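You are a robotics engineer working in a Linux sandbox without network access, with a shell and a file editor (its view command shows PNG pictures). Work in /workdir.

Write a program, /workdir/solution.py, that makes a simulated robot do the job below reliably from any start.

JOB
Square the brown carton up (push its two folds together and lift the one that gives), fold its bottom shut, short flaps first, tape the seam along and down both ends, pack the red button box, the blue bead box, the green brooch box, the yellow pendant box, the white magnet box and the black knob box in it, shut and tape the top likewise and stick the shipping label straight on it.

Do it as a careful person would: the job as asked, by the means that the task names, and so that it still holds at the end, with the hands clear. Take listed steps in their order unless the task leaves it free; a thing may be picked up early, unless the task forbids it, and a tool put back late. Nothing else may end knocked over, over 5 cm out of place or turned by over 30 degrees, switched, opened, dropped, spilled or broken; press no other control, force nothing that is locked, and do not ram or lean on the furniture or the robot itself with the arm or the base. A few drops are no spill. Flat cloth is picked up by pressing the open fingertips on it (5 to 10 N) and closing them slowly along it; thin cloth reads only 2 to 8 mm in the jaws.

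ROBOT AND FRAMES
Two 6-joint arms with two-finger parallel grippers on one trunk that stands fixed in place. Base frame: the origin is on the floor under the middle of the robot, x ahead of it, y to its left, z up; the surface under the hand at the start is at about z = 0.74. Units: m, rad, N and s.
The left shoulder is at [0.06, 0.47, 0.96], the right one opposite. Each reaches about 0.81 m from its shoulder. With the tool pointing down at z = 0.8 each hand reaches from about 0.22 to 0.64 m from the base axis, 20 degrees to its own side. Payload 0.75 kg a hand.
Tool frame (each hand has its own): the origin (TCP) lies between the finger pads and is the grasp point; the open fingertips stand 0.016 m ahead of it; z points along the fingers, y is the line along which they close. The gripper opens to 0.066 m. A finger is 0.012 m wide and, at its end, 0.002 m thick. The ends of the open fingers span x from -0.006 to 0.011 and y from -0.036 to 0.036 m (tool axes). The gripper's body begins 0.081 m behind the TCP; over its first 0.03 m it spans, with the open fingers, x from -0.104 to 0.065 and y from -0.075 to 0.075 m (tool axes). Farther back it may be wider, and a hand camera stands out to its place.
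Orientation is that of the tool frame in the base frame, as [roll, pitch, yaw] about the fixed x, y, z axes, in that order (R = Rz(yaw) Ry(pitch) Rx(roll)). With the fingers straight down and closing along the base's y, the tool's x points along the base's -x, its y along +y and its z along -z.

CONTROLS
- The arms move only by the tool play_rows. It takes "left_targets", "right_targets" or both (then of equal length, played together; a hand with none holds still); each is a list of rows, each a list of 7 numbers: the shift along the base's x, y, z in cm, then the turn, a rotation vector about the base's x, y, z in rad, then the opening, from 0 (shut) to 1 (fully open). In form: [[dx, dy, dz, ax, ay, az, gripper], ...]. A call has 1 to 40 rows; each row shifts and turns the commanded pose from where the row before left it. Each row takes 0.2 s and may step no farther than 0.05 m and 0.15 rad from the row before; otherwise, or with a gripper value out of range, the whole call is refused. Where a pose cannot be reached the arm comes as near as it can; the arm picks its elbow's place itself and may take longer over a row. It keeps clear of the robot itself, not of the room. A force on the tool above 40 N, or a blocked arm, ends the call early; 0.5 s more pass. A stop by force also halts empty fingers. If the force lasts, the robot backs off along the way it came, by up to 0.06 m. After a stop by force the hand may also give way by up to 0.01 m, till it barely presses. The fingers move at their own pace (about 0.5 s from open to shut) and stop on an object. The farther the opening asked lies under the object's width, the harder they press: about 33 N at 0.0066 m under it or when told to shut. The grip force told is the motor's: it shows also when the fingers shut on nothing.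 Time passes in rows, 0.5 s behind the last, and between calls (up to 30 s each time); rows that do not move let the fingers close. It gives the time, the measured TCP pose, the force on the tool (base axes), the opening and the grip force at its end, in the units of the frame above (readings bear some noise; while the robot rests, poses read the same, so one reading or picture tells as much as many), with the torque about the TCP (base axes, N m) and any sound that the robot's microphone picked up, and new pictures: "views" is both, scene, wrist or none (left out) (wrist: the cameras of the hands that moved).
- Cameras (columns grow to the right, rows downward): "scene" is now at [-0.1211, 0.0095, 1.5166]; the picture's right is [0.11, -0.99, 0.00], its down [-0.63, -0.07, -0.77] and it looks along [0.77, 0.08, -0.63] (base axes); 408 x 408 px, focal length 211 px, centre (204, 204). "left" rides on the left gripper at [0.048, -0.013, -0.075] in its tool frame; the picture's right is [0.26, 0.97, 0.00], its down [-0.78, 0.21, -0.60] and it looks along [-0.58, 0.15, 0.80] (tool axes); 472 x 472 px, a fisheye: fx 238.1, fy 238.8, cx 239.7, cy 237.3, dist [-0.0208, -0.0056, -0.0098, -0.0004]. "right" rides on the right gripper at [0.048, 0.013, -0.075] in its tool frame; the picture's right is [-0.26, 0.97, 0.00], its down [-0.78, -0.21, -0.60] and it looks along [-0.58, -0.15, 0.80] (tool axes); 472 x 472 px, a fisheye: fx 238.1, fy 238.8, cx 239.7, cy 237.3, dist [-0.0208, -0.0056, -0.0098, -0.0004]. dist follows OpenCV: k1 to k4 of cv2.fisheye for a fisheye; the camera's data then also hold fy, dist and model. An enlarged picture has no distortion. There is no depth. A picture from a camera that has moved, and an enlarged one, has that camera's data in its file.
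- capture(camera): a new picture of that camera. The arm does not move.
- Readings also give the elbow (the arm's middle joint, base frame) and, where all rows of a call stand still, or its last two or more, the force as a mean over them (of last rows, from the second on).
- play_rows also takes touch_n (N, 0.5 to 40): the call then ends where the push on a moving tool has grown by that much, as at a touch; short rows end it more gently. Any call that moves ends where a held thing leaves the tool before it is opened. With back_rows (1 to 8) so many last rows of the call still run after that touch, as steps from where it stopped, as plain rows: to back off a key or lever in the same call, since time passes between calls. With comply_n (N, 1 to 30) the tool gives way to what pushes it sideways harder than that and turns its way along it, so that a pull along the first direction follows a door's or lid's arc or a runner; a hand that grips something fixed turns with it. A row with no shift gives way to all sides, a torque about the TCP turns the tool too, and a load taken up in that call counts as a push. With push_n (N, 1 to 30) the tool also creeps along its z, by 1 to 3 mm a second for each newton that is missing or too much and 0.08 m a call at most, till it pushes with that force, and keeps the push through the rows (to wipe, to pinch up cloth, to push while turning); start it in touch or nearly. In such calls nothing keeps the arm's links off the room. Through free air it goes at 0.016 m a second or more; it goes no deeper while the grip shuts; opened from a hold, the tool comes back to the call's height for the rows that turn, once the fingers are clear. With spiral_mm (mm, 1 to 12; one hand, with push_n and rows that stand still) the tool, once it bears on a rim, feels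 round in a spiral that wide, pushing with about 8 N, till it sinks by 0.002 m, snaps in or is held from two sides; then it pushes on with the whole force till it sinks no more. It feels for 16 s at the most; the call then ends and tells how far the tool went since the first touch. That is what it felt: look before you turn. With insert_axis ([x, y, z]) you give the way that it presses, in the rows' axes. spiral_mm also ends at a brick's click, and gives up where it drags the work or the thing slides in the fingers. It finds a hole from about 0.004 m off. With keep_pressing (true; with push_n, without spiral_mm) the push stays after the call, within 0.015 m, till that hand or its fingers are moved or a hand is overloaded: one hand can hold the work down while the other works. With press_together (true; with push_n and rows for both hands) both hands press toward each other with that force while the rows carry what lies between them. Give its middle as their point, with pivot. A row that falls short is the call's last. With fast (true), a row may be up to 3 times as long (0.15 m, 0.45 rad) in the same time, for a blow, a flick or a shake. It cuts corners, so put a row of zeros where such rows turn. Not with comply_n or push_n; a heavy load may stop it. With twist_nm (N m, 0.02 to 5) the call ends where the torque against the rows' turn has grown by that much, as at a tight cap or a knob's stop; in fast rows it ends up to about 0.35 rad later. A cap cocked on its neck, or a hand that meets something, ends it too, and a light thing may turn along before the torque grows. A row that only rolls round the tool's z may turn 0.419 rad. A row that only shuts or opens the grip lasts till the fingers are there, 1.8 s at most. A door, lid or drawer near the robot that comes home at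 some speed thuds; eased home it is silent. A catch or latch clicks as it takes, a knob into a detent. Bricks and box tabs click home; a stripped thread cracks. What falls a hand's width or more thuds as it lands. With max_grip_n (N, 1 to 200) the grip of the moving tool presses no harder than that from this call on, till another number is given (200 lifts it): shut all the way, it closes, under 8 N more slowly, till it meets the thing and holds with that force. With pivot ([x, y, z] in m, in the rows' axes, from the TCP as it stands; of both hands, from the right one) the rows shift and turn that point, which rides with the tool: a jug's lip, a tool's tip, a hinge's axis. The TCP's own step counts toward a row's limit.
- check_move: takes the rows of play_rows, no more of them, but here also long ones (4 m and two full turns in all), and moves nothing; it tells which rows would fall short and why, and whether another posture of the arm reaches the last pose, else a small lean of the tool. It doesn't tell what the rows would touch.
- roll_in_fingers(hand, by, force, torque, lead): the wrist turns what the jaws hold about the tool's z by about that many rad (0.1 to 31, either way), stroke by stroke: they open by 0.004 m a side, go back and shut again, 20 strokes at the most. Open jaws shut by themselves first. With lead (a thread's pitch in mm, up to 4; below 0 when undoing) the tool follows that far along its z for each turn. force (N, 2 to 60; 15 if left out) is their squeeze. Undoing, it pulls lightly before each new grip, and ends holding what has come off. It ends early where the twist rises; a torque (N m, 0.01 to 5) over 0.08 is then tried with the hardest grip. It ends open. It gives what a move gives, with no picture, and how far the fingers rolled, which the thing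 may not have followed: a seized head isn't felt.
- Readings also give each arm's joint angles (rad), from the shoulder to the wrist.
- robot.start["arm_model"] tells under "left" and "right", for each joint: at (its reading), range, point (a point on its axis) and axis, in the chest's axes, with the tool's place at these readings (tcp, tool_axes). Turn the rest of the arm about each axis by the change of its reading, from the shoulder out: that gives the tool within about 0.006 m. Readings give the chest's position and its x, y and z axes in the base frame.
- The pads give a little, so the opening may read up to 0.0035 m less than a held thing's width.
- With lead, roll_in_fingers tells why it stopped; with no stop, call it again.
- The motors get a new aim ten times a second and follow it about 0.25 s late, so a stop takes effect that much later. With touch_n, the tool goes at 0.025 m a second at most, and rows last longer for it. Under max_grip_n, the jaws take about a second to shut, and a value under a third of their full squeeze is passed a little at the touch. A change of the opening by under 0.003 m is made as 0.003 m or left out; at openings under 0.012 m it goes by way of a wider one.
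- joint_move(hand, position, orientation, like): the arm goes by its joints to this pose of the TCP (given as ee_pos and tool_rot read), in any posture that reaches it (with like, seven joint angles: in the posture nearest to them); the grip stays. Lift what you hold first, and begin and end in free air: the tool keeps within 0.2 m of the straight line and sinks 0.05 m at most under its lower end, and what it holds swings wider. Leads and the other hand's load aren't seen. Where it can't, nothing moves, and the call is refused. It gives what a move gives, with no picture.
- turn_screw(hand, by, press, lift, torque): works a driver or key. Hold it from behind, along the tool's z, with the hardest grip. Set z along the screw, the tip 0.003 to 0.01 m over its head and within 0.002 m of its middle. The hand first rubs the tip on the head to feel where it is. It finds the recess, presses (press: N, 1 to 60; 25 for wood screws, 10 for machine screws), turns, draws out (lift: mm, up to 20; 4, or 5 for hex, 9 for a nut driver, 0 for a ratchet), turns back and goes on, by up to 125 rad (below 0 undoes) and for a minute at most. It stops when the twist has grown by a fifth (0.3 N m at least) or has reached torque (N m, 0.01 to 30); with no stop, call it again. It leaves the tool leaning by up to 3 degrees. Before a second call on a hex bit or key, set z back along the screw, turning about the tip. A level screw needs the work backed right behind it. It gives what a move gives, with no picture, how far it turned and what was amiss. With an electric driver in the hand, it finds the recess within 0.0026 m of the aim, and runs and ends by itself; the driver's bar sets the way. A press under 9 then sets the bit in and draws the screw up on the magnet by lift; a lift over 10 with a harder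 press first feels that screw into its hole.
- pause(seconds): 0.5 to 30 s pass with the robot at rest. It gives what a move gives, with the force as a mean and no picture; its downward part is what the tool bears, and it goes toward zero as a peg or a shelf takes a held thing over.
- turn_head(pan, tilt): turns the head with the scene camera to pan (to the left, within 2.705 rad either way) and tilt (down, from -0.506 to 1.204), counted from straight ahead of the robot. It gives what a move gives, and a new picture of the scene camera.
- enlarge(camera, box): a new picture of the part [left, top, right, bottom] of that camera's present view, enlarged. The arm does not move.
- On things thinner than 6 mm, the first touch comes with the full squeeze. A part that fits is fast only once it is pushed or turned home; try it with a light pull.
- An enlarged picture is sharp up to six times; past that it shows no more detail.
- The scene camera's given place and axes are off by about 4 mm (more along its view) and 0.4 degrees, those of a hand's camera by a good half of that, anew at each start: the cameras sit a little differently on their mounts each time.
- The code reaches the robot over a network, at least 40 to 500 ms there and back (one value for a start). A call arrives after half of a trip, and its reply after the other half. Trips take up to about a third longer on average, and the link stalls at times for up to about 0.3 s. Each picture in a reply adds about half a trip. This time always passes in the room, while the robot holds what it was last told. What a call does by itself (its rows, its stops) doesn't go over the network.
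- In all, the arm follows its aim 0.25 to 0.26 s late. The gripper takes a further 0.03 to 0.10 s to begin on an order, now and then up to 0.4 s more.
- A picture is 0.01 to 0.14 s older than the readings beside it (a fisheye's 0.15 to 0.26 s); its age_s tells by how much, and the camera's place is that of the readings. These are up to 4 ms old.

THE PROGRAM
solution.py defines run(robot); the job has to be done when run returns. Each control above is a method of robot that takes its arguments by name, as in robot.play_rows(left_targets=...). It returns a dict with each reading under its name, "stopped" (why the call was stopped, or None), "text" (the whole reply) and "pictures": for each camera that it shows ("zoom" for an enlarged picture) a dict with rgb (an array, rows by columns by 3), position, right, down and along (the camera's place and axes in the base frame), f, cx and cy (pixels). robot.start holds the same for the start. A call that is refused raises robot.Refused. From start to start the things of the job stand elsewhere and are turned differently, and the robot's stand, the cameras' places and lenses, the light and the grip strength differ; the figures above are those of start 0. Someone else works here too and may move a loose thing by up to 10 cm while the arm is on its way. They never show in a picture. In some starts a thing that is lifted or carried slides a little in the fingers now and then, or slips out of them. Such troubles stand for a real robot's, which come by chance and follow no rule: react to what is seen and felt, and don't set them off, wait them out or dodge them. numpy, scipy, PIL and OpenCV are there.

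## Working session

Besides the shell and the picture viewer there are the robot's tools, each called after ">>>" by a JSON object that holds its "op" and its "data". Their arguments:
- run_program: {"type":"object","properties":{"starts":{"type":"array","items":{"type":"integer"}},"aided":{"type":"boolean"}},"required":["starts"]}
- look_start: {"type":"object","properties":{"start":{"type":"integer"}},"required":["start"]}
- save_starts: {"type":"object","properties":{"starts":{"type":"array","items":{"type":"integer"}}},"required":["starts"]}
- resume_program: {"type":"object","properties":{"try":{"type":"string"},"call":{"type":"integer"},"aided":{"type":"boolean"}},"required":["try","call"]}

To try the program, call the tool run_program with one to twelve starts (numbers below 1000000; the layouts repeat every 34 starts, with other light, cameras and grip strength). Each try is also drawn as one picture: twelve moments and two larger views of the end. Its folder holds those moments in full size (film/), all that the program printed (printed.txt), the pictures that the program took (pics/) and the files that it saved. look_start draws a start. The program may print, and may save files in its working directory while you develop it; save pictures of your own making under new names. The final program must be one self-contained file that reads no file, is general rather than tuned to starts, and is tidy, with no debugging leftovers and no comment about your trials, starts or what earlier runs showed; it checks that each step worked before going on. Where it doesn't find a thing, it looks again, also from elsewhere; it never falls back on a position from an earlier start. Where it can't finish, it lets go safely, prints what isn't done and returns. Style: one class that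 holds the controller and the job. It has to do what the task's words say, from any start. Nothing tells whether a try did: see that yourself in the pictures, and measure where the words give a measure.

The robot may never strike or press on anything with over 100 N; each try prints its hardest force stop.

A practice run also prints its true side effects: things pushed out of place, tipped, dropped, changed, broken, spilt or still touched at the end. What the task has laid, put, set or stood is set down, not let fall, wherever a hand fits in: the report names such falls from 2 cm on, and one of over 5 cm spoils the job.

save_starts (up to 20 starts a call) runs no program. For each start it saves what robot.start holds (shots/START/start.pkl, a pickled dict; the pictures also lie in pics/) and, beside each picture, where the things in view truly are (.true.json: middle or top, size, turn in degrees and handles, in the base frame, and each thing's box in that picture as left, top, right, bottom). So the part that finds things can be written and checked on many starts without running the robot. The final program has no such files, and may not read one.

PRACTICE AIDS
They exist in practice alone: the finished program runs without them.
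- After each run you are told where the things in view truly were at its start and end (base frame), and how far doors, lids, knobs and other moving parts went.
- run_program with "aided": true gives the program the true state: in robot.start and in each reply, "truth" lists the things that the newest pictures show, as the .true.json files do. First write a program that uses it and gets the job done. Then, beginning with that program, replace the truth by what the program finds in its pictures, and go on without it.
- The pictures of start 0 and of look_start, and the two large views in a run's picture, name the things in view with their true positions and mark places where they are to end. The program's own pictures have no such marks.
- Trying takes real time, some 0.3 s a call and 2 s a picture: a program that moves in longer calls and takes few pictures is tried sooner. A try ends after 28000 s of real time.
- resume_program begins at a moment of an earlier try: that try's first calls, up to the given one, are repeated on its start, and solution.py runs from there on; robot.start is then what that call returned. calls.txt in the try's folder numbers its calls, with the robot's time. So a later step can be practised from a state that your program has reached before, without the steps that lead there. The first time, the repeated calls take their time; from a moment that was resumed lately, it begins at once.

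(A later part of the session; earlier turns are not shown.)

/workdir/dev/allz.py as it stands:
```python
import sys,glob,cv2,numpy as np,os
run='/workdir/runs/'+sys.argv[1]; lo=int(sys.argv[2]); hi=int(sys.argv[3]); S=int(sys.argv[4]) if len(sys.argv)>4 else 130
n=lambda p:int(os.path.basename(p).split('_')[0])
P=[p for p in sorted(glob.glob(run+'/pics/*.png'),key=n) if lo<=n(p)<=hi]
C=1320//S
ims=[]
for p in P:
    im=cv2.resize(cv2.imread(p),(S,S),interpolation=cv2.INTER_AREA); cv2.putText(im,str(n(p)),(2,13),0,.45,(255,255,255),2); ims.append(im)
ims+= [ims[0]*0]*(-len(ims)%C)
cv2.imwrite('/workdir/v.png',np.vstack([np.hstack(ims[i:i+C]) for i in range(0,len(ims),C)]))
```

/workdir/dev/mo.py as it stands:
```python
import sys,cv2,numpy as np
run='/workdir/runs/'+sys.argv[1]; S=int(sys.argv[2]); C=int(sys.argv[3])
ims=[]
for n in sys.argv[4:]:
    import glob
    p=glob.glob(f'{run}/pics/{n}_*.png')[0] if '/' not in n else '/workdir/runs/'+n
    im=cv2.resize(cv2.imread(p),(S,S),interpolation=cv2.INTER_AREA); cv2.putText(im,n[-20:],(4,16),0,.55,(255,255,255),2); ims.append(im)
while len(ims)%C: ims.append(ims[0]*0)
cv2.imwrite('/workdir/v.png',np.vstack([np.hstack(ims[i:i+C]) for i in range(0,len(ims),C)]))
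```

```bash
cd /workdir; ls runs/111_start263/pics/ | grep png | sed 's/.png//; s/_zoom//; s/_right/r/; s/_left/l/' | tail -n +25 | tr '\n' ' '; python3 dev/allz.py 111_start263 150 260 220; grep -n "def find_fallen" -B1 -A48 src/e_look.py
```

```text
058 060 061 063 064 065 066 068 069 072 078 080 090 098 101 111 118 144 146 152 154 161 163 170 173r 180r 182 184r 201 203 204 205 207 208 209 210 213r 216r 221r 224r 228r 231r 243 246 247 248 249 250 251 252 255r 258r 262r 265r 269r 272r 284 287 288 289 290 291 292 293 296r 299r 303r 306r 310r 313r 325 327 328 329 330 331 332 333 336r 340r 343r 346r 350r 353r 365 367 368 369 370 371 372 373 376r 379r 383r 386r 389r 392r 404 406 407 408 409 410 411 412 415r 418r 422r 425r 428r 431r 31-
32:    def find_fallen(self, thing, hand):
33-        """Seek a thing that has got away: under where that was felt, by the carton and where it lay before.
34-
35-        It may have knocked the boxes on the board about, so those are looked up first."""
36-        places = [place * vec(1, 1, 0) + BOARD * UP for place in (thing.lost_at, self.carton.centre, thing.centre)]
37-        middle, slack = (places[0] + places[2]) / 2, norm(places[0] - places[2]) / 2 + 0.2
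38-        self.park(LEFT, RIGHT)
39-        for box in (box for box in self.boxes if box.lost_at is None):
40-            vars(box).update(vars(fit_loose(self.scene_look(box.centre, 0.2), box, 0.11) or box))
41-        obstacles, known = self.obstacles(), [carton_shape(self.carton), *map(loose_shape, self.things())]
42-        looks = [(behind(self.scene_look(middle, slack + 0.05), known), middle, slack)]
43-        for place, enough in zip(places, (30, 20, 8)):
44-            heading = heading_of(place - self.arms[hand].shoulder)
45-            for roll in (110, -110):
46-                tools = [aim(heading + aside, lean, roll) for lean, aside in product((15, 30, 45), (0, 30, -30))]
47-                lookouts = [(place - back * tool[:, 2], tool, 1) for tool, back in product(tools, (0.21, 0.28))]
48-                self.travel(**{hand: max(lookouts, key=lambda waypoint: self.fitness(hand, waypoint, obstacles, 0.02))})
49-                looks.append((behind(self.hand_look(hand), known), place, 0.15))
50-            found = fit_fallen(looks, thing, obstacles)
51-            if found.quality > enough:
52-                return vars(thing).update(vars(found), lost_at=None)
53-        raise RuntimeError(f'the {thing.name} has slipped out and cannot be found')
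54-
55-    def approach(self, thing, hand, waypoint):
56-        """Travel to waypoint(), which goes by a thing's place, again if the thing is moved meanwhile."""
57-        for _ in range(4):
58-            before = changed(thing)
59-            self.travel(**{hand: waypoint()})
60-            if same_place(self.find(thing, hand, close=True), before):
61-                if norm(self.arms[hand].position - waypoint()[0]) > 0.02:
62-                    self.travel(**{hand: waypoint()})
63-                return
64-        raise RuntimeError(f'the {thing.name} does not stay put')
65-
66-    def find_carton(self, slack=0.02, theta_slack=0, flap_slack=0, **expected):
67-        """Look for the carton where and as it is expected, and farther off if that fits poorly."""
68-        self.carton = changed(self.carton, **expected)
69-        view = self.scene_look(self.carton.centre + 0.82 * UP, 0.25)
70-        fits = [fit_carton(view, self.carton, slack, theta_slack, flap_slack)]
71-        if fits[0].quality < 0.2:
72-            fits.append(fit_carton(view, self.carton, 0.13, theta_slack, flap_slack))
73-        if not self.accept_carton(fits):
74-            raise RuntimeError('the carton is not as expected')
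75-
76-    def accept_carton(self, fits):
77-        best = max(fits, key=lambda fit: fit.quality)
78-        if best.quality > 0.13:
79-            self.carton = best
80-        return self.carton is best
```

View /workdir/v.png

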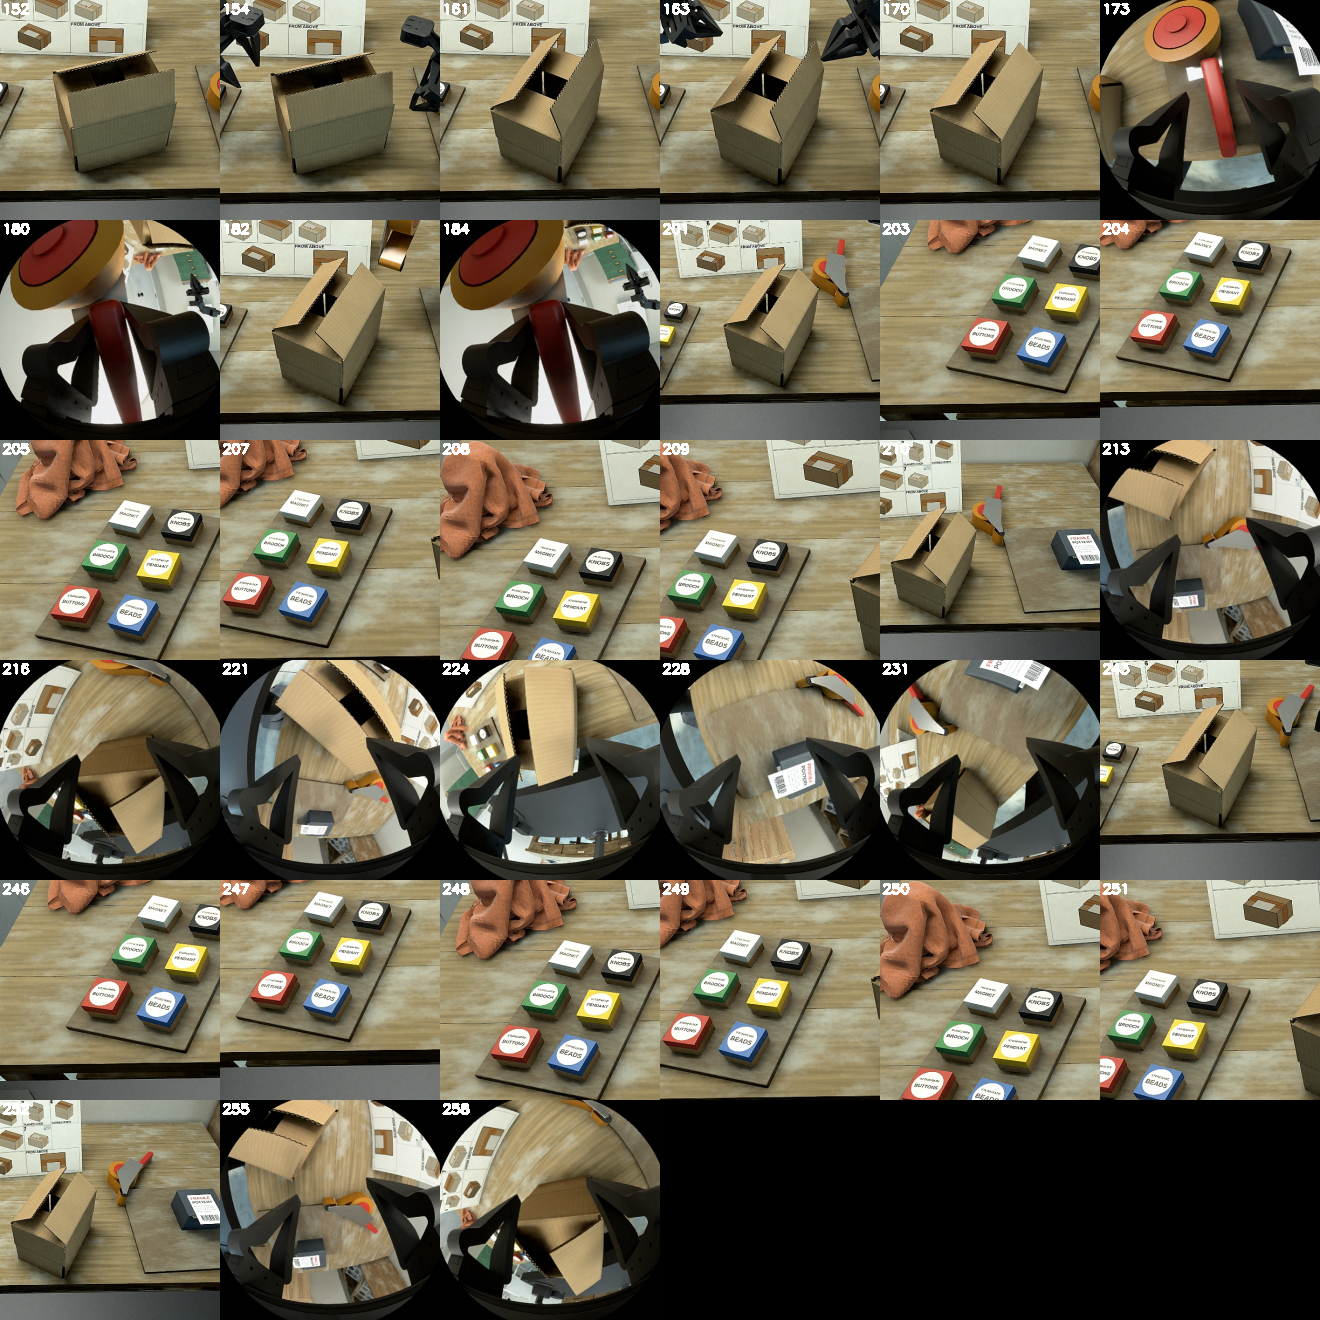

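View /workdir/runs/111_start263/film.png

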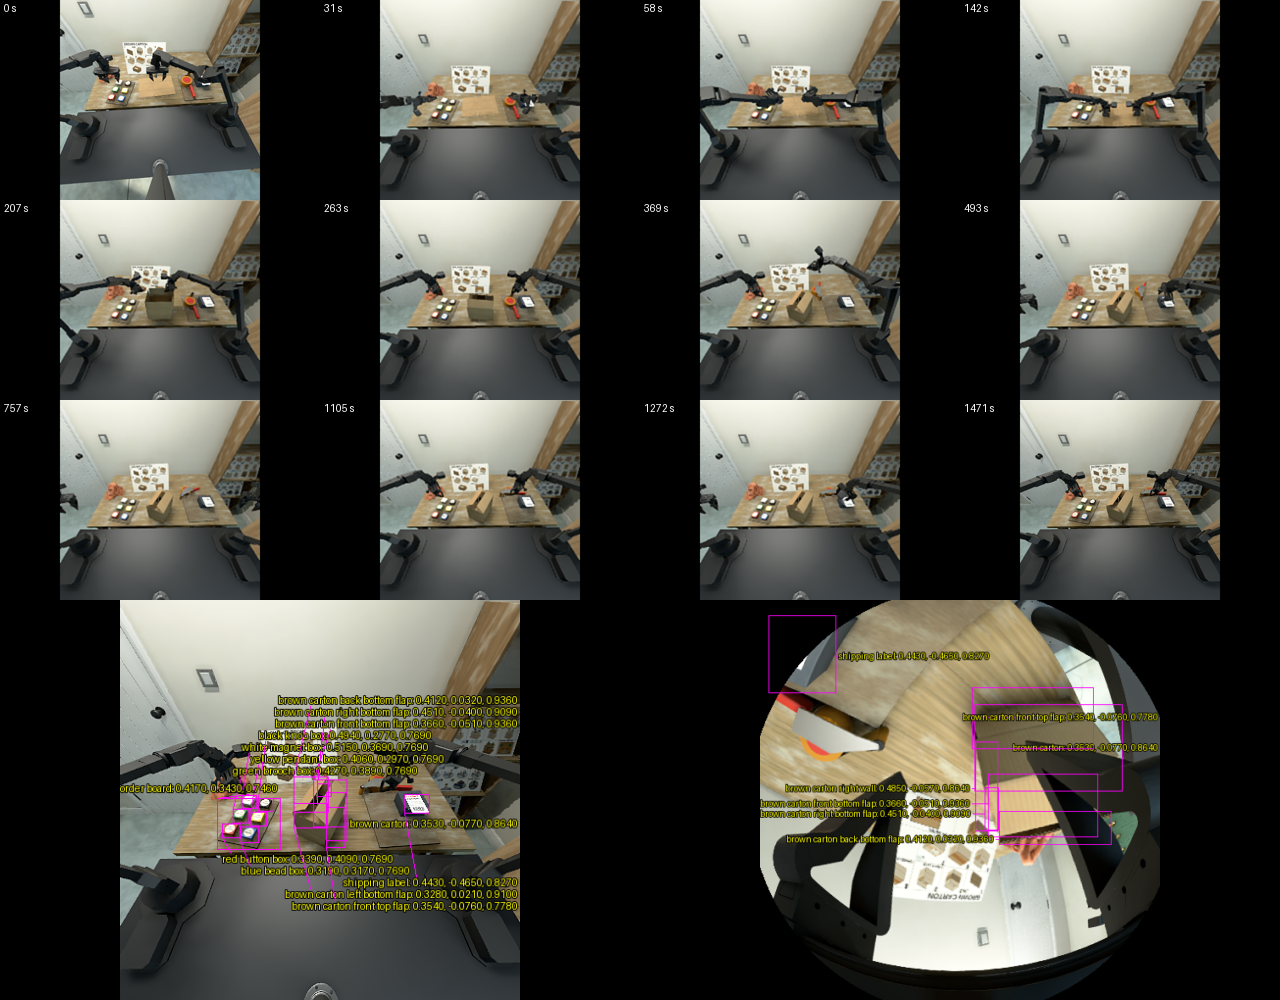

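```bash
cd /workdir && python3 dev/mo.py 111_start263 330 4 201 210 252 293 333 373 412 415 422 428 431 418; sed -n 175,215p runs/111_start263/calls.txt | tr '\n' ';'; grep -n "def fit_fallen" -B1 -A50 src/c_vision.py
```

```text
175 389.8 s enlarge;176 391.1 s enlarge;177 392.3 s enlarge;178 393.7 s enlarge;179 398.7 s play_rows;180 399.9 s pause;181 400.1 s capture;182 407.7 s play_rows;183 408.9 s pause;184 409.2 s capture;185 445.8 s play_rows;186 447.0 s pause;187 447.2 s capture;188 454.4 s play_rows;189 455.6 s pause;190 455.9 s capture;191 493.3 s play_rows;192 494.5 s pause;193 494.8 s capture;194 502.0 s play_rows;195 503.2 s pause;196 503.4 s capture;197 534.4 s play_rows;198 535.8 s play_rows;199 537.9 s play_rows;200 538.9 s play_rows;201 539.8 s play_rows;202 541.1 s play_rows;203 543.1 s play_rows;204 544.0 s play_rows;205 547.3 s play_rows;206 550.0 s play_rows;207 550.2 s enlarge;208 570.7 s play_rows;209 570.9 s enlarge;210 572.1 s enlarge;211 573.2 s enlarge;212 574.3 s enlarge;213 575.4 s enlarge;214 576.4 s enlarge;215 577.5 s enlarge;210-
211:def fit_fallen(looks, thing, obstacles):
212-    """The likeliest way for a box or the gun to lie among some blocks, with the `quality` of that fit.
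213-
214-    Each look is a view with the place around which, and how far, to search it; all must agree."""
215-    def evidence(guess):
216-        buried = np.mean(distances(guess.centre + core @ axes_of(guess).T, obstacles) < 0.002)
217-        astray = max(0, min(norm(guess.centre - place) for _, place, _ in looks) - 0.15)
218-        return sum(match(view, loose_shape(guess))[0] for view, _, _ in looks) - 100 * (buried + astray)
219-
220-    def at_best_height(guess, eye):
221-        ray = (eye - guess.centre) / (eye - guess.centre)[2]
222-        return max((changed(guess, centre=guess.centre + rise * ray) for rise in np.arange(-0.006, 0.045, 0.009)),
223-                   key=evidence)
224-
225-    def polished(guess):
226-        def moved(change):
227-            return changed(guess, centre=guess.centre + change[:3], phi=guess.phi + change[3],
228-                           rest=rot_x(change[4]) @ rot_y(change[5]) @ guess.rest)
229-
230-        steps = np.repeat((0.004, 4 if thing.name == GUN else 9), 3)
231-        return moved(climb(lambda change: evidence(moved(change)), np.zeros(6), steps))
232-
233-    core = skin([(centre, axes, half - 0.009) for centre, axes, half in blocks_of(loose(thing.name, 0 * UP))], 0.012)
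234-    step, count = (0.008, 2) if thing.name == GUN else (0.005, 7)
235-    guesses = [at_best_height(guess, view.position)
236-               for view, place, slack in looks for way in ways_to_lie(changed(thing, centre=place))
237-               for _, guess in islice(likely_places(view, way, loose_shape, slack, 45, step), count)]
238-    best = polished(max(map(polished, sorted(guesses, key=evidence)[-10:]), key=evidence))
239-    return changed(best, quality=evidence(best))
240-
241-
242-def fit_held_gun(view, position, tool):
243-    """The gun's origin and axes in the frame of the hand, or None.
244-
245-    The gun can slide and tilt between the jaws; its weight may also twist it a little for the time being."""
246-    def frame(gun, twist):
247-        axes = rot_z(gun.phi) @ jaws
248-        return gun.centre - axes @ (vec(0.013, 0, 0.024) + rot_z(twist) @ GUN_GRIP - GUN_GRIP), axes @ rot_z(twist)
249-
250-    jaws = rot_x(90)
251-    view = changed(view, position=(view.position - position) @ tool @ jaws, axes=(tool @ jaws).T @ view.axes)
252-    guesses = [SimpleNamespace(name=GUN, centre=rot_z(tilt) @ vec(0.053 + slid, -0.033, 0.017), phi=tilt, twist=twist)
253-               for tilt, (twist, slid) in product((22, 34, 46, 58), ((0, 0), (-3, 0), (0, 0.03)))]
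254-    for fit in good_fits(view, guesses, lambda gun: gun_shape(*frame(gun, gun.twist)), 0.018, 6, 0.002):
255-        origin, axes = frame(fit, 0)
256-        return SimpleNamespace(origin=jaws @ origin, axes=jaws @ axes)
257-    return None
258-
259-
260-def fit_held_label(view, position, tool, phi):
261-    """How far the label, which droops from the corner that a hand holds, is turned from a heading."""
```

View /workdir/v.png

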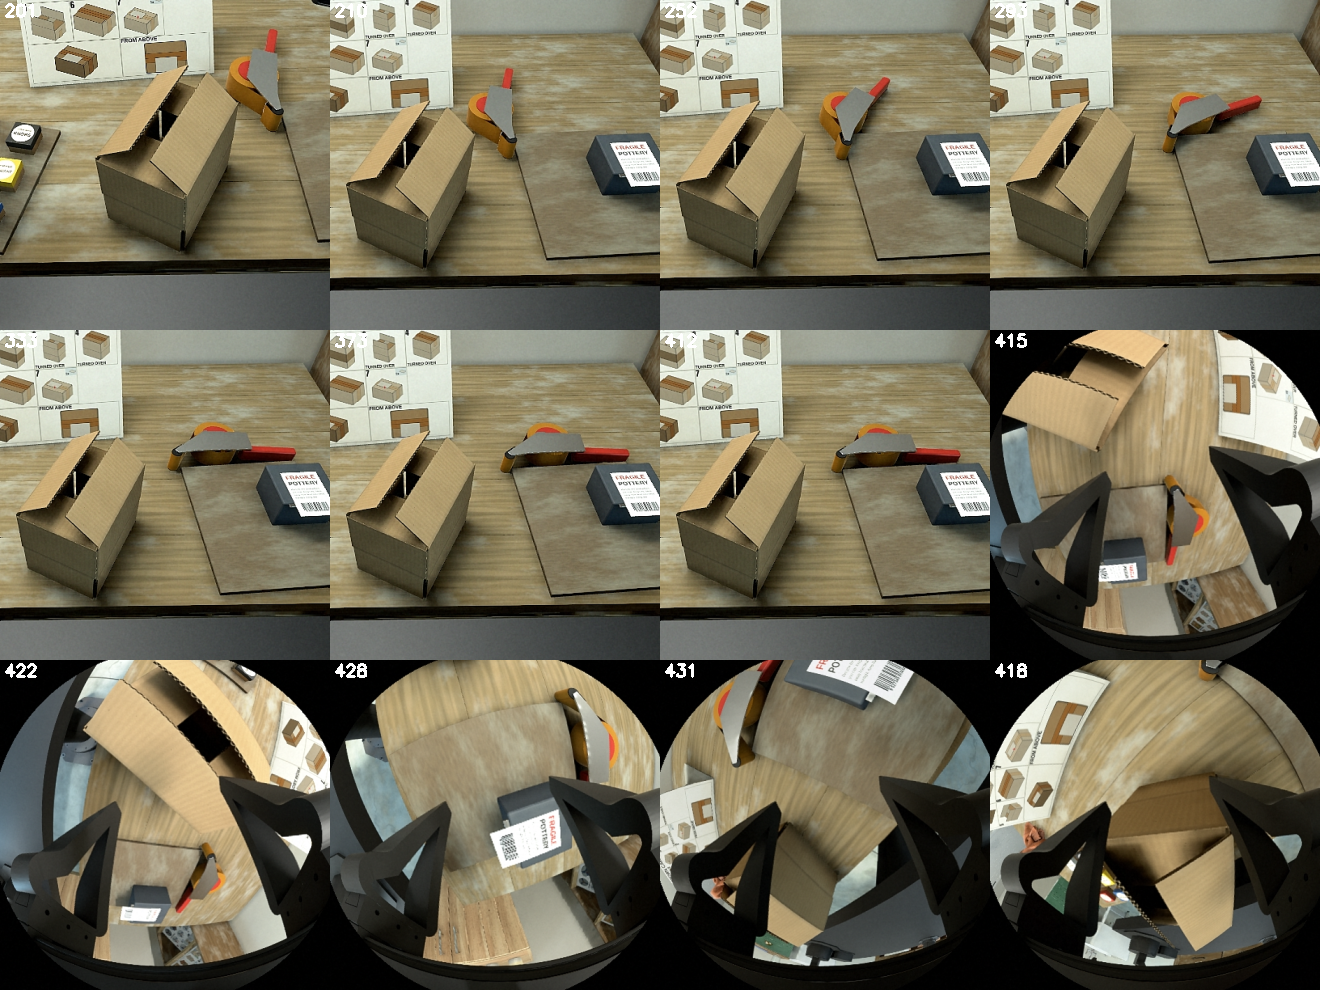

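```bash
cd /workdir && sed -n 1,210p src/c_vision.py
```

```text
# ---------------------------------------------------------------- finding things
# A thing is found by laying the edges of its shape, some blocks and rings, on those of a picture.

DIRECTIONS, FAINT = 12, 0.11
# The twelve edges of a unit block: the axis each runs along and the side of the block it is on.
EDGE_AXES = np.repeat(np.eye(3), 4, 0)
EDGE_SIDES = np.array([np.roll((0, a, b), axis) for axis in range(3) for a, b in product((1, -1), repeat=2)])


def with_edges(view, in_the_way):
    """The view with a map of edge strength for each direction, blank where some blocks hide the picture."""
    clear = np.ones(view.rgb.shape[:2], np.uint8)
    for part in in_the_way:
        points = skin([part], 0.02)
        points = points[(points - view.position) @ view.axes[:, 2] > 0.01]
        if len(points):
            cv2.fillConvexPoly(clear, cv2.convexHull(project(view, points)[0].astype(np.int32)), 0)
    clear = cv2.erode(clear, np.ones((11, 11)))
    shade = np.log(view.rgb.astype(np.float32) + 25)
    shade = cv2.GaussianBlur(3 * shade - 2 * shade.mean(2, keepdims=True), (0, 0), 1.1)
    down, right = np.gradient(shade, axis=(0, 1))
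    rows, columns = np.indices((13, 13)) - 6
    edges = []
    for angle in np.arange(DIRECTIONS + 1) * 180 / DIRECTIONS:
        c, s = float(cos(angle)), float(sin(angle))
        streak = np.exp(-((c * columns + s * rows) / 4.5) ** 2 - ((c * rows - s * columns) / 0.8) ** 2)
        slope = norm(cv2.filter2D(c * down - s * right, -1, streak / streak.sum()))
        strength = slope / (slope + 0.05)
        edges.append((strength - cv2.blur(strength, (25, 25))) * clear)
    return changed(view, edges=np.array(edges), clear=clear, screens=[])


def seen_from(eye, points, blocks):
    """Which points no block hides."""
    centres, axes, halves = stacked(blocks)
    start = (eye - centres)[:, None] @ axes
    ray = (points - eye) @ axes + 1e-9
    middle, half = -start / ray, np.abs(np.maximum(halves[:, None] - 0.0007, 0) / ray)
    return ((middle - half).max(2) >= np.minimum((middle + half).min(2), 1)).all(0)


def outline(shape, view, pixels, screens=()):
    """The edges of a shape that can be seen, as the middles and the spans of pieces so many pixels long."""
    (blocks, rings), eye = shape, view.position
    centres, axes, halves = stacked(blocks)
    spacing = pixels * norm(centres.mean(0) - eye) / view.focal[0]
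    facing = (EDGE_SIDES * ((eye - centres)[:, None] @ axes) > halves[:, None]).any(2)
    middles = (centres[:, None] + (EDGE_SIDES * halves[:, None]) @ axes.transpose(0, 2, 1))[facing]
    spans = ((2 * EDGE_AXES * halves[:, None]) @ axes.transpose(0, 2, 1))[facing]
    counts = np.round(norm(spans) / spacing).astype(int)
    edge = np.repeat(np.arange(len(counts)), counts)
    spans = spans[edge] / counts[edge, None]
    middles = middles[edge] + (np.arange(len(edge)) - (np.cumsum(counts) - (counts + 1) / 2)[edge])[:, None] * spans
    for centre, own, radius in (ring for ring in rings if (eye - ring[0]) @ ring[1][:, 2] > 0):
        angles = np.linspace(0, 360, int(2 * np.pi * radius / spacing) + 9)
        corners = centre + radius * np.c_[cos(angles), sin(angles)] @ own[:, :2].T
        middles, spans = np.r_[middles, (corners[1:] + corners[:-1]) / 2], np.r_[spans, np.diff(corners, axis=0)]
    seen = seen_from(eye, middles, [*blocks, *screens])
    return middles[seen], spans[seen]


def behind(view, shapes):
    """The view with known shapes as screens, and blank along the edges that they account for."""
    clear, screens = view.clear.copy(), [part for blocks, _ in shapes for part in blocks]
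    for shape in shapes:
        pixels, inside = project(view, outline(shape, view, 2, screens)[0])
        for pixel in pixels[inside].round().astype(int).tolist():
            cv2.circle(clear, pixel, 2, 0, -1)
    return changed(view, edges=view.edges * clear, clear=clear, screens=screens)


def edge_cells(view, middles, spans):
    """Where pieces of edge lie in the view's edge maps, their spans in pixels and whether they show."""
    pixels, inside = project(view, middles)
    runs = project(view, middles + spans)[0] - pixels
    direction = np.arctan2(runs[..., 1], runs[..., 0]) / np.pi % 1 * DIRECTIONS
    return np.stack([direction, *pixels.T[::-1] * inside]), runs, inside


def match(view, shape):
    """How much speaks for a shape, and the mean edge strength on its outline; edges that coincide count once."""
    cells, runs, inside = edge_cells(view, *outline(shape, view, 10, view.screens))
    shown = inside & (view.clear[tuple(cells[1:].round().astype(int))] > 0)
    cells, runs = cells[:, shown], runs[shown] @ (1, 1j) + 1e-6
    places, lengths = cells[2] + 1j * cells[1], np.abs(runs)
    apart = (places[:, None] - places) / runs
    twins = (np.maximum(1 - np.abs(apart.real), 0) * np.maximum(1 - np.abs(apart.imag) * lengths / 6, 0)
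             * (runs[:, None] / runs * lengths / lengths[:, None]).real ** 2)
    weights = np.sqrt(lengths) / twins.sum(1)
    total = weights @ map_coordinates(view.edges, cells, order=1)
    return total - FAINT * weights.sum(), total / (weights.sum() + 10)


def likely_places(view, thing, shape_of, slack, swing, step):
    """The thing shifted and turned over a grid: its places with their scores, best first and apart."""
    middles, spans = outline(shape_of(thing), view, 15)
    reach = np.abs(middles - thing.centre)[:, :2].max()
    blur = 1 + int(step * view.focal[0] / norm(middles.mean(0) - view.position))
    edges = np.array([cv2.dilate(layer, np.ones((blur | 1,) * 2)) for layer in view.edges])
    line = np.arange(-int(slack / step), int(slack / step) + 1) * step
    shifts = np.array([(x, y, 0) for x, y in product(line, line)])
    turns = np.linspace(-swing, swing, 2 * int(np.radians(swing) * reach / step) + 1) if swing else [0]
    scores = []
    for turn in turns:
        points = (middles - thing.centre) @ rot_z(turn).T + thing.centre
        direction = edge_cells(view, points, spans @ rot_z(turn).T)[0][0].round().astype(int)
        pixels, inside = project(view, points + shifts[:, None])
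        columns, rows = (pixels.T * inside.T + 0.5).astype(int)
        scores.append((edges[direction, rows.T, columns.T] * inside).mean(1))
    turns, scores = np.array(turns)[np.argmax(scores, 0)], np.max(scores, 0)
    while scores.max() > -1:
        best = scores.argmax()
        yield scores[best], changed(thing, centre=thing.centre + shifts[best], phi=thing.phi + turns[best])
        scores[norm(shifts - shifts[best]) < 0.02] = -1


def climb(score, values, steps):
    """Change one value at a time, in ever smaller steps, as long as the score grows."""
    best = score(values)
    for scale in (1, 1, 0.5, 0.25):
        for change in np.diag(scale * steps)[steps > 0]:
            for sign in (1, -1):
                before = best
                for _ in range(4):
                    trial = score(values + sign * change)
                    if trial <= best:
                        break
                    best, values = trial, values + sign * change
                if best > before:
                    break
    return values


def least(misfit, values, step):
    """The values near those given at which the misfit is least."""
    simplex = values + step * (np.eye(len(values) + 1, len(values)) - 0.25)
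    return minimize(misfit, values, method='Nelder-Mead',
                    options={'initial_simplex': simplex, 'xatol': 0.1, 'fatol': 0.1}).x


def colours_at(view, points):
    pixels = project(view, points)[0].astype(np.float32).reshape(1, -1, 2)
    return cv2.remap(view.rgb, pixels, None, cv2.INTER_LINEAR).reshape(points.shape) + 1.0


def box_name(view, box):
    """Which box it is by the colour of its lid; None if it has no bright sticker."""
    top = box.centre + BOX_HALF[2] * UP
    spokes = np.array([level_axes(box.phi + angle)[0] for angle in range(45, 405, 15)])
    lid = np.median([colours_at(view, top + radius * spokes[::6]) for radius in (0.027, 0.029, 0.031)], (0, 1))
    white = np.percentile(colours_at(view, top + 0.018 * spokes), 70, 0)
    if white.min() < min(1.3 * np.median(view.rgb.min(2)), 200):
        return None
    misses = lid / white - list(BOXES.values())
    return list(BOXES)[norm(misses - 0.8 * misses.mean(1, keepdims=True)).argmin()]


def gun_shape(origin, axes):
    """The handle, and the rims of the roll, its hub and its cap."""
    return (placed([block((-0.148, -0.027, -0.014), (-0.023, -0.007, 0.014))], origin, axes),
            [(origin + axes @ (GUN_ROLL + height * UP), np.sign(height) * axes, radius)
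             for height, radius in ((0.024, 0.055), (0.024, 0.037), (0.03, 0.0145), (-0.024, 0.055), (-0.024, 0.037))])


def loose_shape(thing):
    centre, axes = thing.centre, axes_of(thing)
    if thing.name == GUN:
        return gun_shape(centre, axes)
    if thing.name == LABEL:
        return [(centre, axes, LABEL_HALF)], []
    lid, tray = block((-0.026, -0.026, 0.003), BOX_HALF), block((-0.025, -0.025, -0.017), (0.025, 0.025, 0.008))
    sticker_shows = min(BOXES[thing.name]) < 0.9
    return placed([lid, tray], centre, axes), sticker_shows * [(centre + BOX_HALF[2] * axes[:, 2], axes, 0.0225)]


def good_fits(view, guesses, shape_of, slack, swing, step):
    """The thing where it fits best near each of the guesses, with the `quality` of that fit; best first."""
    def polished(thing):
        def moved(change):
            return changed(thing, centre=thing.centre + step / 2 * vec(*change[:2], 0), phi=thing.phi + 3 * change[2])

        fit = moved(least(lambda change: -match(view, shape_of(moved(change)))[0], np.zeros(3), 1))
        return changed(fit, quality=match(view, shape_of(fit))[1])

    fits = [polished(next(likely_places(view, guess, shape_of, slack, swing, step))[1]) for guess in guesses]
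    return sorted((fit for fit in fits if fit.quality > {GUN: 0.16, LABEL: 0.27}.get(fit.name, 0.15)),
                  key=lambda fit: -fit.quality)


def fit_loose(view, thing, slack):
    """A box, the gun or the label within so much of where it is expected, or None."""
    if slack < 0.03:
        return next(iter(good_fits(view, [thing], loose_shape, slack, 15, 0.002)), None)
    places = (place for _, place in likely_places(view, thing, loose_shape, slack, 45, 0.005)
              if place.centre[0] < thing.centre[0] + FARTHEST)
    fits = good_fits(view, islice(places, 16 if thing.name in BOXES else 4), loose_shape, 0.009, 15, 0.002)
    fits = [fit for i, fit in enumerate(fits) if all(norm(fit.centre - better.centre) > 0.045 for better in fits[:i])]
    return next((fit for fit in fits if fit.name not in BOXES or box_name(view, fit) == fit.name), None)


def ways_to_lie(thing):
    """The thing on each side that it can rest on, turned by quarters where that changes its look."""
    rests = [np.eye(3), rot_x(180)]
    if thing.name == GUN:
        ways = product(rests + [rot_y(-21) @ rot_x(-90), rot_y(-7) @ rot_x(90)], range(0, 360, 90))
    else:
        ways = [*product(rests, [0]), *product([rot_x(90)], range(0, 360, 90))]
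    return [resting(changed(thing, rest=rest, phi=phi), (TABLE + BOARD) / 2) for rest, phi in ways]
```

```bash
cd /workdir && sed -n 1,31p src/e_look.py; grep -n "def scene_view" -A16 src/*.py; grep -n "def scene_look" -A12 src/*.py; grep -n "def hand_look" -A14 src/*.py; grep -n "def ways_to_lie" -A16 src/*.py;  grep -n "def gun_blocks" -A26 src/*.py; grep -n "def resting" -A8 src/*.py; cat runs/111_start263/pics/412_zoom.json; ls dev/*.py | tr '\n' ' '
```

```text
    def scene_look(self, point, radius):
        arms = [part for hand, arm in self.arms.items()
                for part in arm_blocks(arm, self.joints(hand), self.width(hand) / FULL_OPENING, arm.load)]
        return with_edges(self.scene_view(point, radius), arms)

    def hand_look(self, hand):
        return with_edges(self.hand_view(hand), placed(hand_blocks(self.width(hand) / FULL_OPENING), *self.pose(hand)))

    def looks_for(self, thing, hand, slack, close):
        """One view after another in which to seek a thing, each with how far to search."""
        if close:
            yield (self.scene_look(thing.centre, 0.15) if thing.name == LABEL
                   else behind(self.hand_look(hand), [carton_shape(self.carton)])), 0.02
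            self.park(hand)
        yield self.scene_look(thing.centre, 1.3 * slack + 0.05), slack
        self.park(LEFT, RIGHT)
        yield self.scene_look(thing.centre, 0.36), 0.3
        aside = SIDE[hand] * np.clip(SIDE[hand] * thing.centre[1], 0.15, 0.55)
        self.travel(**{hand: (vec(0.4, aside, 1.0), aim(0, 10), None)})
        yield self.hand_look(hand), 0.2

    def find(self, thing, hand, slack=0.13, close=False):
        """Bring the place of a box, the gun or the label up to date; the hand may be close to it already."""
        for view, reach in self.looks_for(thing, hand, slack, close):
            found = fit_loose(view, thing, reach)
            if found:
                vars(thing).update(vars(found))
                return thing
        raise RuntimeError(f'the {thing.name} cannot be found')

src/d_ctl.py:221:    def scene_view(self, point, radius):
src/d_ctl.py-222-        """An enlarged picture of what lies within a radius of a point."""
src/d_ctl.py-223-        size = len(self.head.rgb)
src/d_ctl.py-224-        half = int(min(radius / norm(point - self.head.position) * self.head.focal[0], size / 2))
src/d_ctl.py-225-        column, row = np.clip(project(self.head, point)[0], half, size - half).astype(int).tolist()
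src/d_ctl.py-226-        reply = self.robot.enlarge(camera='scene', box=[column - half, row - half, column + half, row + half])
src/d_ctl.py-227-        return true_scene_view(as_view(reply['pictures']['zoom']), self.errors)
src/d_ctl.py-228-
src/d_ctl.py-229-    def hand_view(self, hand):
src/d_ctl.py-230-        self.reading = self.robot.pause(seconds=0.5)
src/d_ctl.py-231-        view = as_view(self.robot.capture(camera=hand)['pictures'][hand])
src/d_ctl.py-232-        return true_hand_view(changed(view, hand=hand, arm=self.drawn[hand], q=self.read_joints(hand)), self.errors)
src/d_ctl.py-233-
src/d_ctl.py-234-    def calibrate(self):
src/d_ctl.py-235-        self.park(LEFT, RIGHT)
src/d_ctl.py-236-        self.head = as_view(self.robot.turn_head(pan=0, tilt=0.85)['pictures']['scene'])
src/d_ctl.py-237-        hand_views = []
src/e_look.py:2:    def scene_look(self, point, radius):
src/e_look.py-3-        arms = [part for hand, arm in self.arms.items()
src/e_look.py-4-                for part in arm_blocks(arm, self.joints(hand), self.width(hand) / FULL_OPENING, arm.load)]
src/e_look.py-5-        return with_edges(self.scene_view(point, radius), arms)
src/e_look.py-6-
src/e_look.py-7-    def hand_look(self, hand):
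src/e_look.py-8-        return with_edges(self.hand_view(hand), placed(hand_blocks(self.width(hand) / FULL_OPENING), *self.pose(hand)))
src/e_look.py-9-
src/e_look.py-10-    def looks_for(self, thing, hand, slack, close):
src/e_look.py-11-        """One view after another in which to seek a thing, each with how far to search."""
src/e_look.py-12-        if close:
src/e_look.py-13-            yield (self.scene_look(thing.centre, 0.15) if thing.name == LABEL
src/e_look.py-14-                   else behind(self.hand_look(hand), [carton_shape(self.carton)])), 0.02
src/e_look.py:7:    def hand_look(self, hand):
src/e_look.py-8-        return with_edges(self.hand_view(hand), placed(hand_blocks(self.width(hand) / FULL_OPENING), *self.pose(hand)))
src/e_look.py-9-
src/e_look.py-10-    def looks_for(self, thing, hand, slack, close):
src/e_look.py-11-        """One view after another in which to seek a thing, each with how far to search."""
src/e_look.py-12-        if close:
src/e_look.py-13-            yield (self.scene_look(thing.centre, 0.15) if thing.name == LABEL
src/e_look.py-14-                   else behind(self.hand_look(hand), [carton_shape(self.carton)])), 0.02
src/e_look.py-15-            self.park(hand)
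src/e_look.py-16-        yield self.scene_look(thing.centre, 1.3 * slack + 0.05), slack
src/e_look.py-17-        self.park(LEFT, RIGHT)
src/e_look.py-18-        yield self.scene_look(thing.centre, 0.36), 0.3
src/e_look.py-19-        aside = SIDE[hand] * np.clip(SIDE[hand] * thing.centre[1], 0.15, 0.55)
src/e_look.py-20-        self.travel(**{hand: (vec(0.4, aside, 1.0), aim(0, 10), None)})
src/e_look.py-21-        yield self.hand_look(hand), 0.2
src/c_vision.py:201:def ways_to_lie(thing):
src/c_vision.py-202-    """The thing on each side that it can rest on, turned by quarters where that changes its look."""
src/c_vision.py-203-    rests = [np.eye(3), rot_x(180)]
src/c_vision.py-204-    if thing.name == GUN:
src/c_vision.py-205-        ways = product(rests + [rot_y(-21) @ rot_x(-90), rot_y(-7) @ rot_x(90)], range(0, 360, 90))
src/c_vision.py-206-    else:
src/c_vision.py-207-        ways = [*product(rests, [0]), *product([rot_x(90)], range(0, 360, 90))]
src/c_vision.py-208-    return [resting(changed(thing, rest=rest, phi=phi), (TABLE + BOARD) / 2) for rest, phi in ways]
src/c_vision.py-209-
src/c_vision.py-210-
src/c_vision.py-211-def fit_fallen(looks, thing, obstacles):
src/c_vision.py-212-    """The likeliest way for a box or the gun to lie among some blocks, with the `quality` of that fit.
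src/c_vision.py-213-
src/c_vision.py-214-    Each look is a view with the place around which, and how far, to search it; all must agree."""
src/c_vision.py-215-    def evidence(guess):
src/c_vision.py-216-        buried = np.mean(distances(guess.centre + core @ axes_of(guess).T, obstacles) < 0.002)
src/c_vision.py-217-        astray = max(0, min(norm(guess.centre - place) for _, place, _ in looks) - 0.15)
src/a_base.py:218:def gun_blocks(origin, axes):
src/a_base.py-219-    """The handle, the roll and the nose."""
src/a_base.py-220-    return placed([block((-0.1535, -0.028, -0.016), (-0.024, -0.006, 0.016)),
src/a_base.py-221-                   *[(GUN_ROLL, rot_z(a), vec(0.051, 0.021, GUN_HALF_HEIGHT)) for a in (0, 45, 90, 135)],
src/a_base.py-222-                   block((0.09, -0.063, -0.029), (0.153, -0.02, 0.029))], origin, axes)
src/a_base.py-223-
src/a_base.py-224-
src/a_base.py-225-def blocks_of(thing):
src/a_base.py-226-    """The room that a box, the gun or the label on its feeder takes up."""
src/a_base.py-227-    if thing.name == GUN:
src/a_base.py-228-        return gun_blocks(thing.centre, axes_of(thing))
src/a_base.py-229-    feeder = [block((-0.033, -0.06, BOARD - FEEDER), (0.087, 0.06, -0.001)), block(-LABEL_HALF, LABEL_HALF)]
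src/a_base.py-230-    return placed(feeder if thing.name == LABEL else [block(-BOX_HALF, BOX_HALF)], thing.centre, axes_of(thing))
src/a_base.py-231-
src/a_base.py-232-
src/a_base.py-233-def resting(thing, height):
src/a_base.py-234-    """The thing raised or lowered till it rests on a level surface."""
src/a_base.py-235-    return changed(thing, centre=thing.centre + (height - skin(blocks_of(thing))[:, 2].min()) * UP)
src/a_base.py-236-
src/a_base.py-237-
src/a_base.py-238-# ---------------------------------------------------------------- the arms
src/a_base.py-239-
src/a_base.py-240-JOINT_LOW = vec(-3.054, -1.815, 0.035, -3.054, -1.8326, -3.054)
src/a_base.py-241-JOINT_HIGH = vec(3.054, 1.2217, 3.1067, 3.054, 2.199, 3.054)
src/a_base.py-242-UPPER_ARM, FOREARM, HAND, FULL_OPENING = vec(0.0596, 0, 0.3), 0.3, 0.2, 0.066
src/a_base.py-243-HAND_BLOCKS = [block((-0.028, -0.078, -0.1), (0.028, 0.078, -0.075)),
src/a_base.py-244-               block((0.028, -0.025, -0.095), (0.065, 0.025, -0.07)),
src/a_base.py:233:def resting(thing, height):
src/a_base.py-234-    """The thing raised or lowered till it rests on a level surface."""
src/a_base.py-235-    return changed(thing, centre=thing.centre + (height - skin(blocks_of(thing))[:, 2].min()) * UP)
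src/a_base.py-236-
src/a_base.py-237-
src/a_base.py-238-# ---------------------------------------------------------------- the arms
src/a_base.py-239-
src/a_base.py-240-JOINT_LOW = vec(-3.054, -1.815, 0.035, -3.054, -1.8326, -3.054)
src/a_base.py-241-JOINT_HIGH = vec(3.054, 1.2217, 3.1067, 3.054, 2.199, 3.054)
{"position": [-0.1281, -0.0001, 1.5028], "right": [-0.0013, -1.0, 0.0], "down": [-0.7524, 0.001, -0.6587], "along": [0.6587, -0.0008, -0.7524], "f": 535.2, "cx": 100.6, "cy": 192.5, "age_s": 0.071}dev/allz.py dev/body.py dev/cal.py dev/calib.py dev/dims.py dev/dv.py dev/e1.py dev/e10.py dev/e11.py dev/e12.py dev/e13.py dev/e14.py dev/e15.py dev/e16.py dev/e17.py dev/e18.py dev/e19.py dev/e2.py dev/e20.py dev/e21.py dev/e22.py dev/e23.py dev/e24.py dev/e25.py dev/e26.py dev/e27.py dev/e28.py dev/e29.py dev/e3.py dev/e30.py dev/e31.py dev/e32.py dev/e33.py dev/e34.py dev/e35.py dev/e4.py dev/e5.py dev/e6.py dev/e7.py dev/e8.py dev/e9.py dev/ev.py dev/ev2.py dev/fin.py dev/fitcal.py dev/fold.py dev/fr.py dev/fr2.py dev/gv.py dev/k2.py dev/k3.py dev/k4.py dev/k5.py dev/kin.py dev/lb.py dev/lg.py dev/lib.py dev/mkposes.py dev/mo.py dev/mock.py dev/mock2.py dev/p1.py dev/p10.py dev/p11.py dev/p12.py dev/p13.py dev/p14.py dev/p15.py dev/p16.py dev/p17.py dev/p18.py dev/p19.py dev/p2.py dev/p20.py dev/p21.py dev/p22.py dev/p23.py dev/p24.py dev/p25.py dev/p3.py dev/p4.py dev/p5.py dev/p6.py dev/p7.py dev/p8.py dev/p9.py dev/poses.py dev/q1.py dev/rect.py dev/selposes.py dev/sq.py dev/sub.py dev/t1.py dev/t10.py dev/t11.py dev/t12.py dev/t13.py dev/t2.py dev/t3.py dev/t4.py dev/t5.py dev/t6.py dev/t7.py dev/t8.py dev/t9.py dev/tcal.py dev/tcal2.py dev/tl.py dev/tp.py dev/tps.py dev/vis.py dev/wrap.py dev/x1.py dev/x2.py dev/x3.py dev/x4.py dev/x5.py dev/x6.py dev/x7.py dev/x8.py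 dev/x9.py 
```

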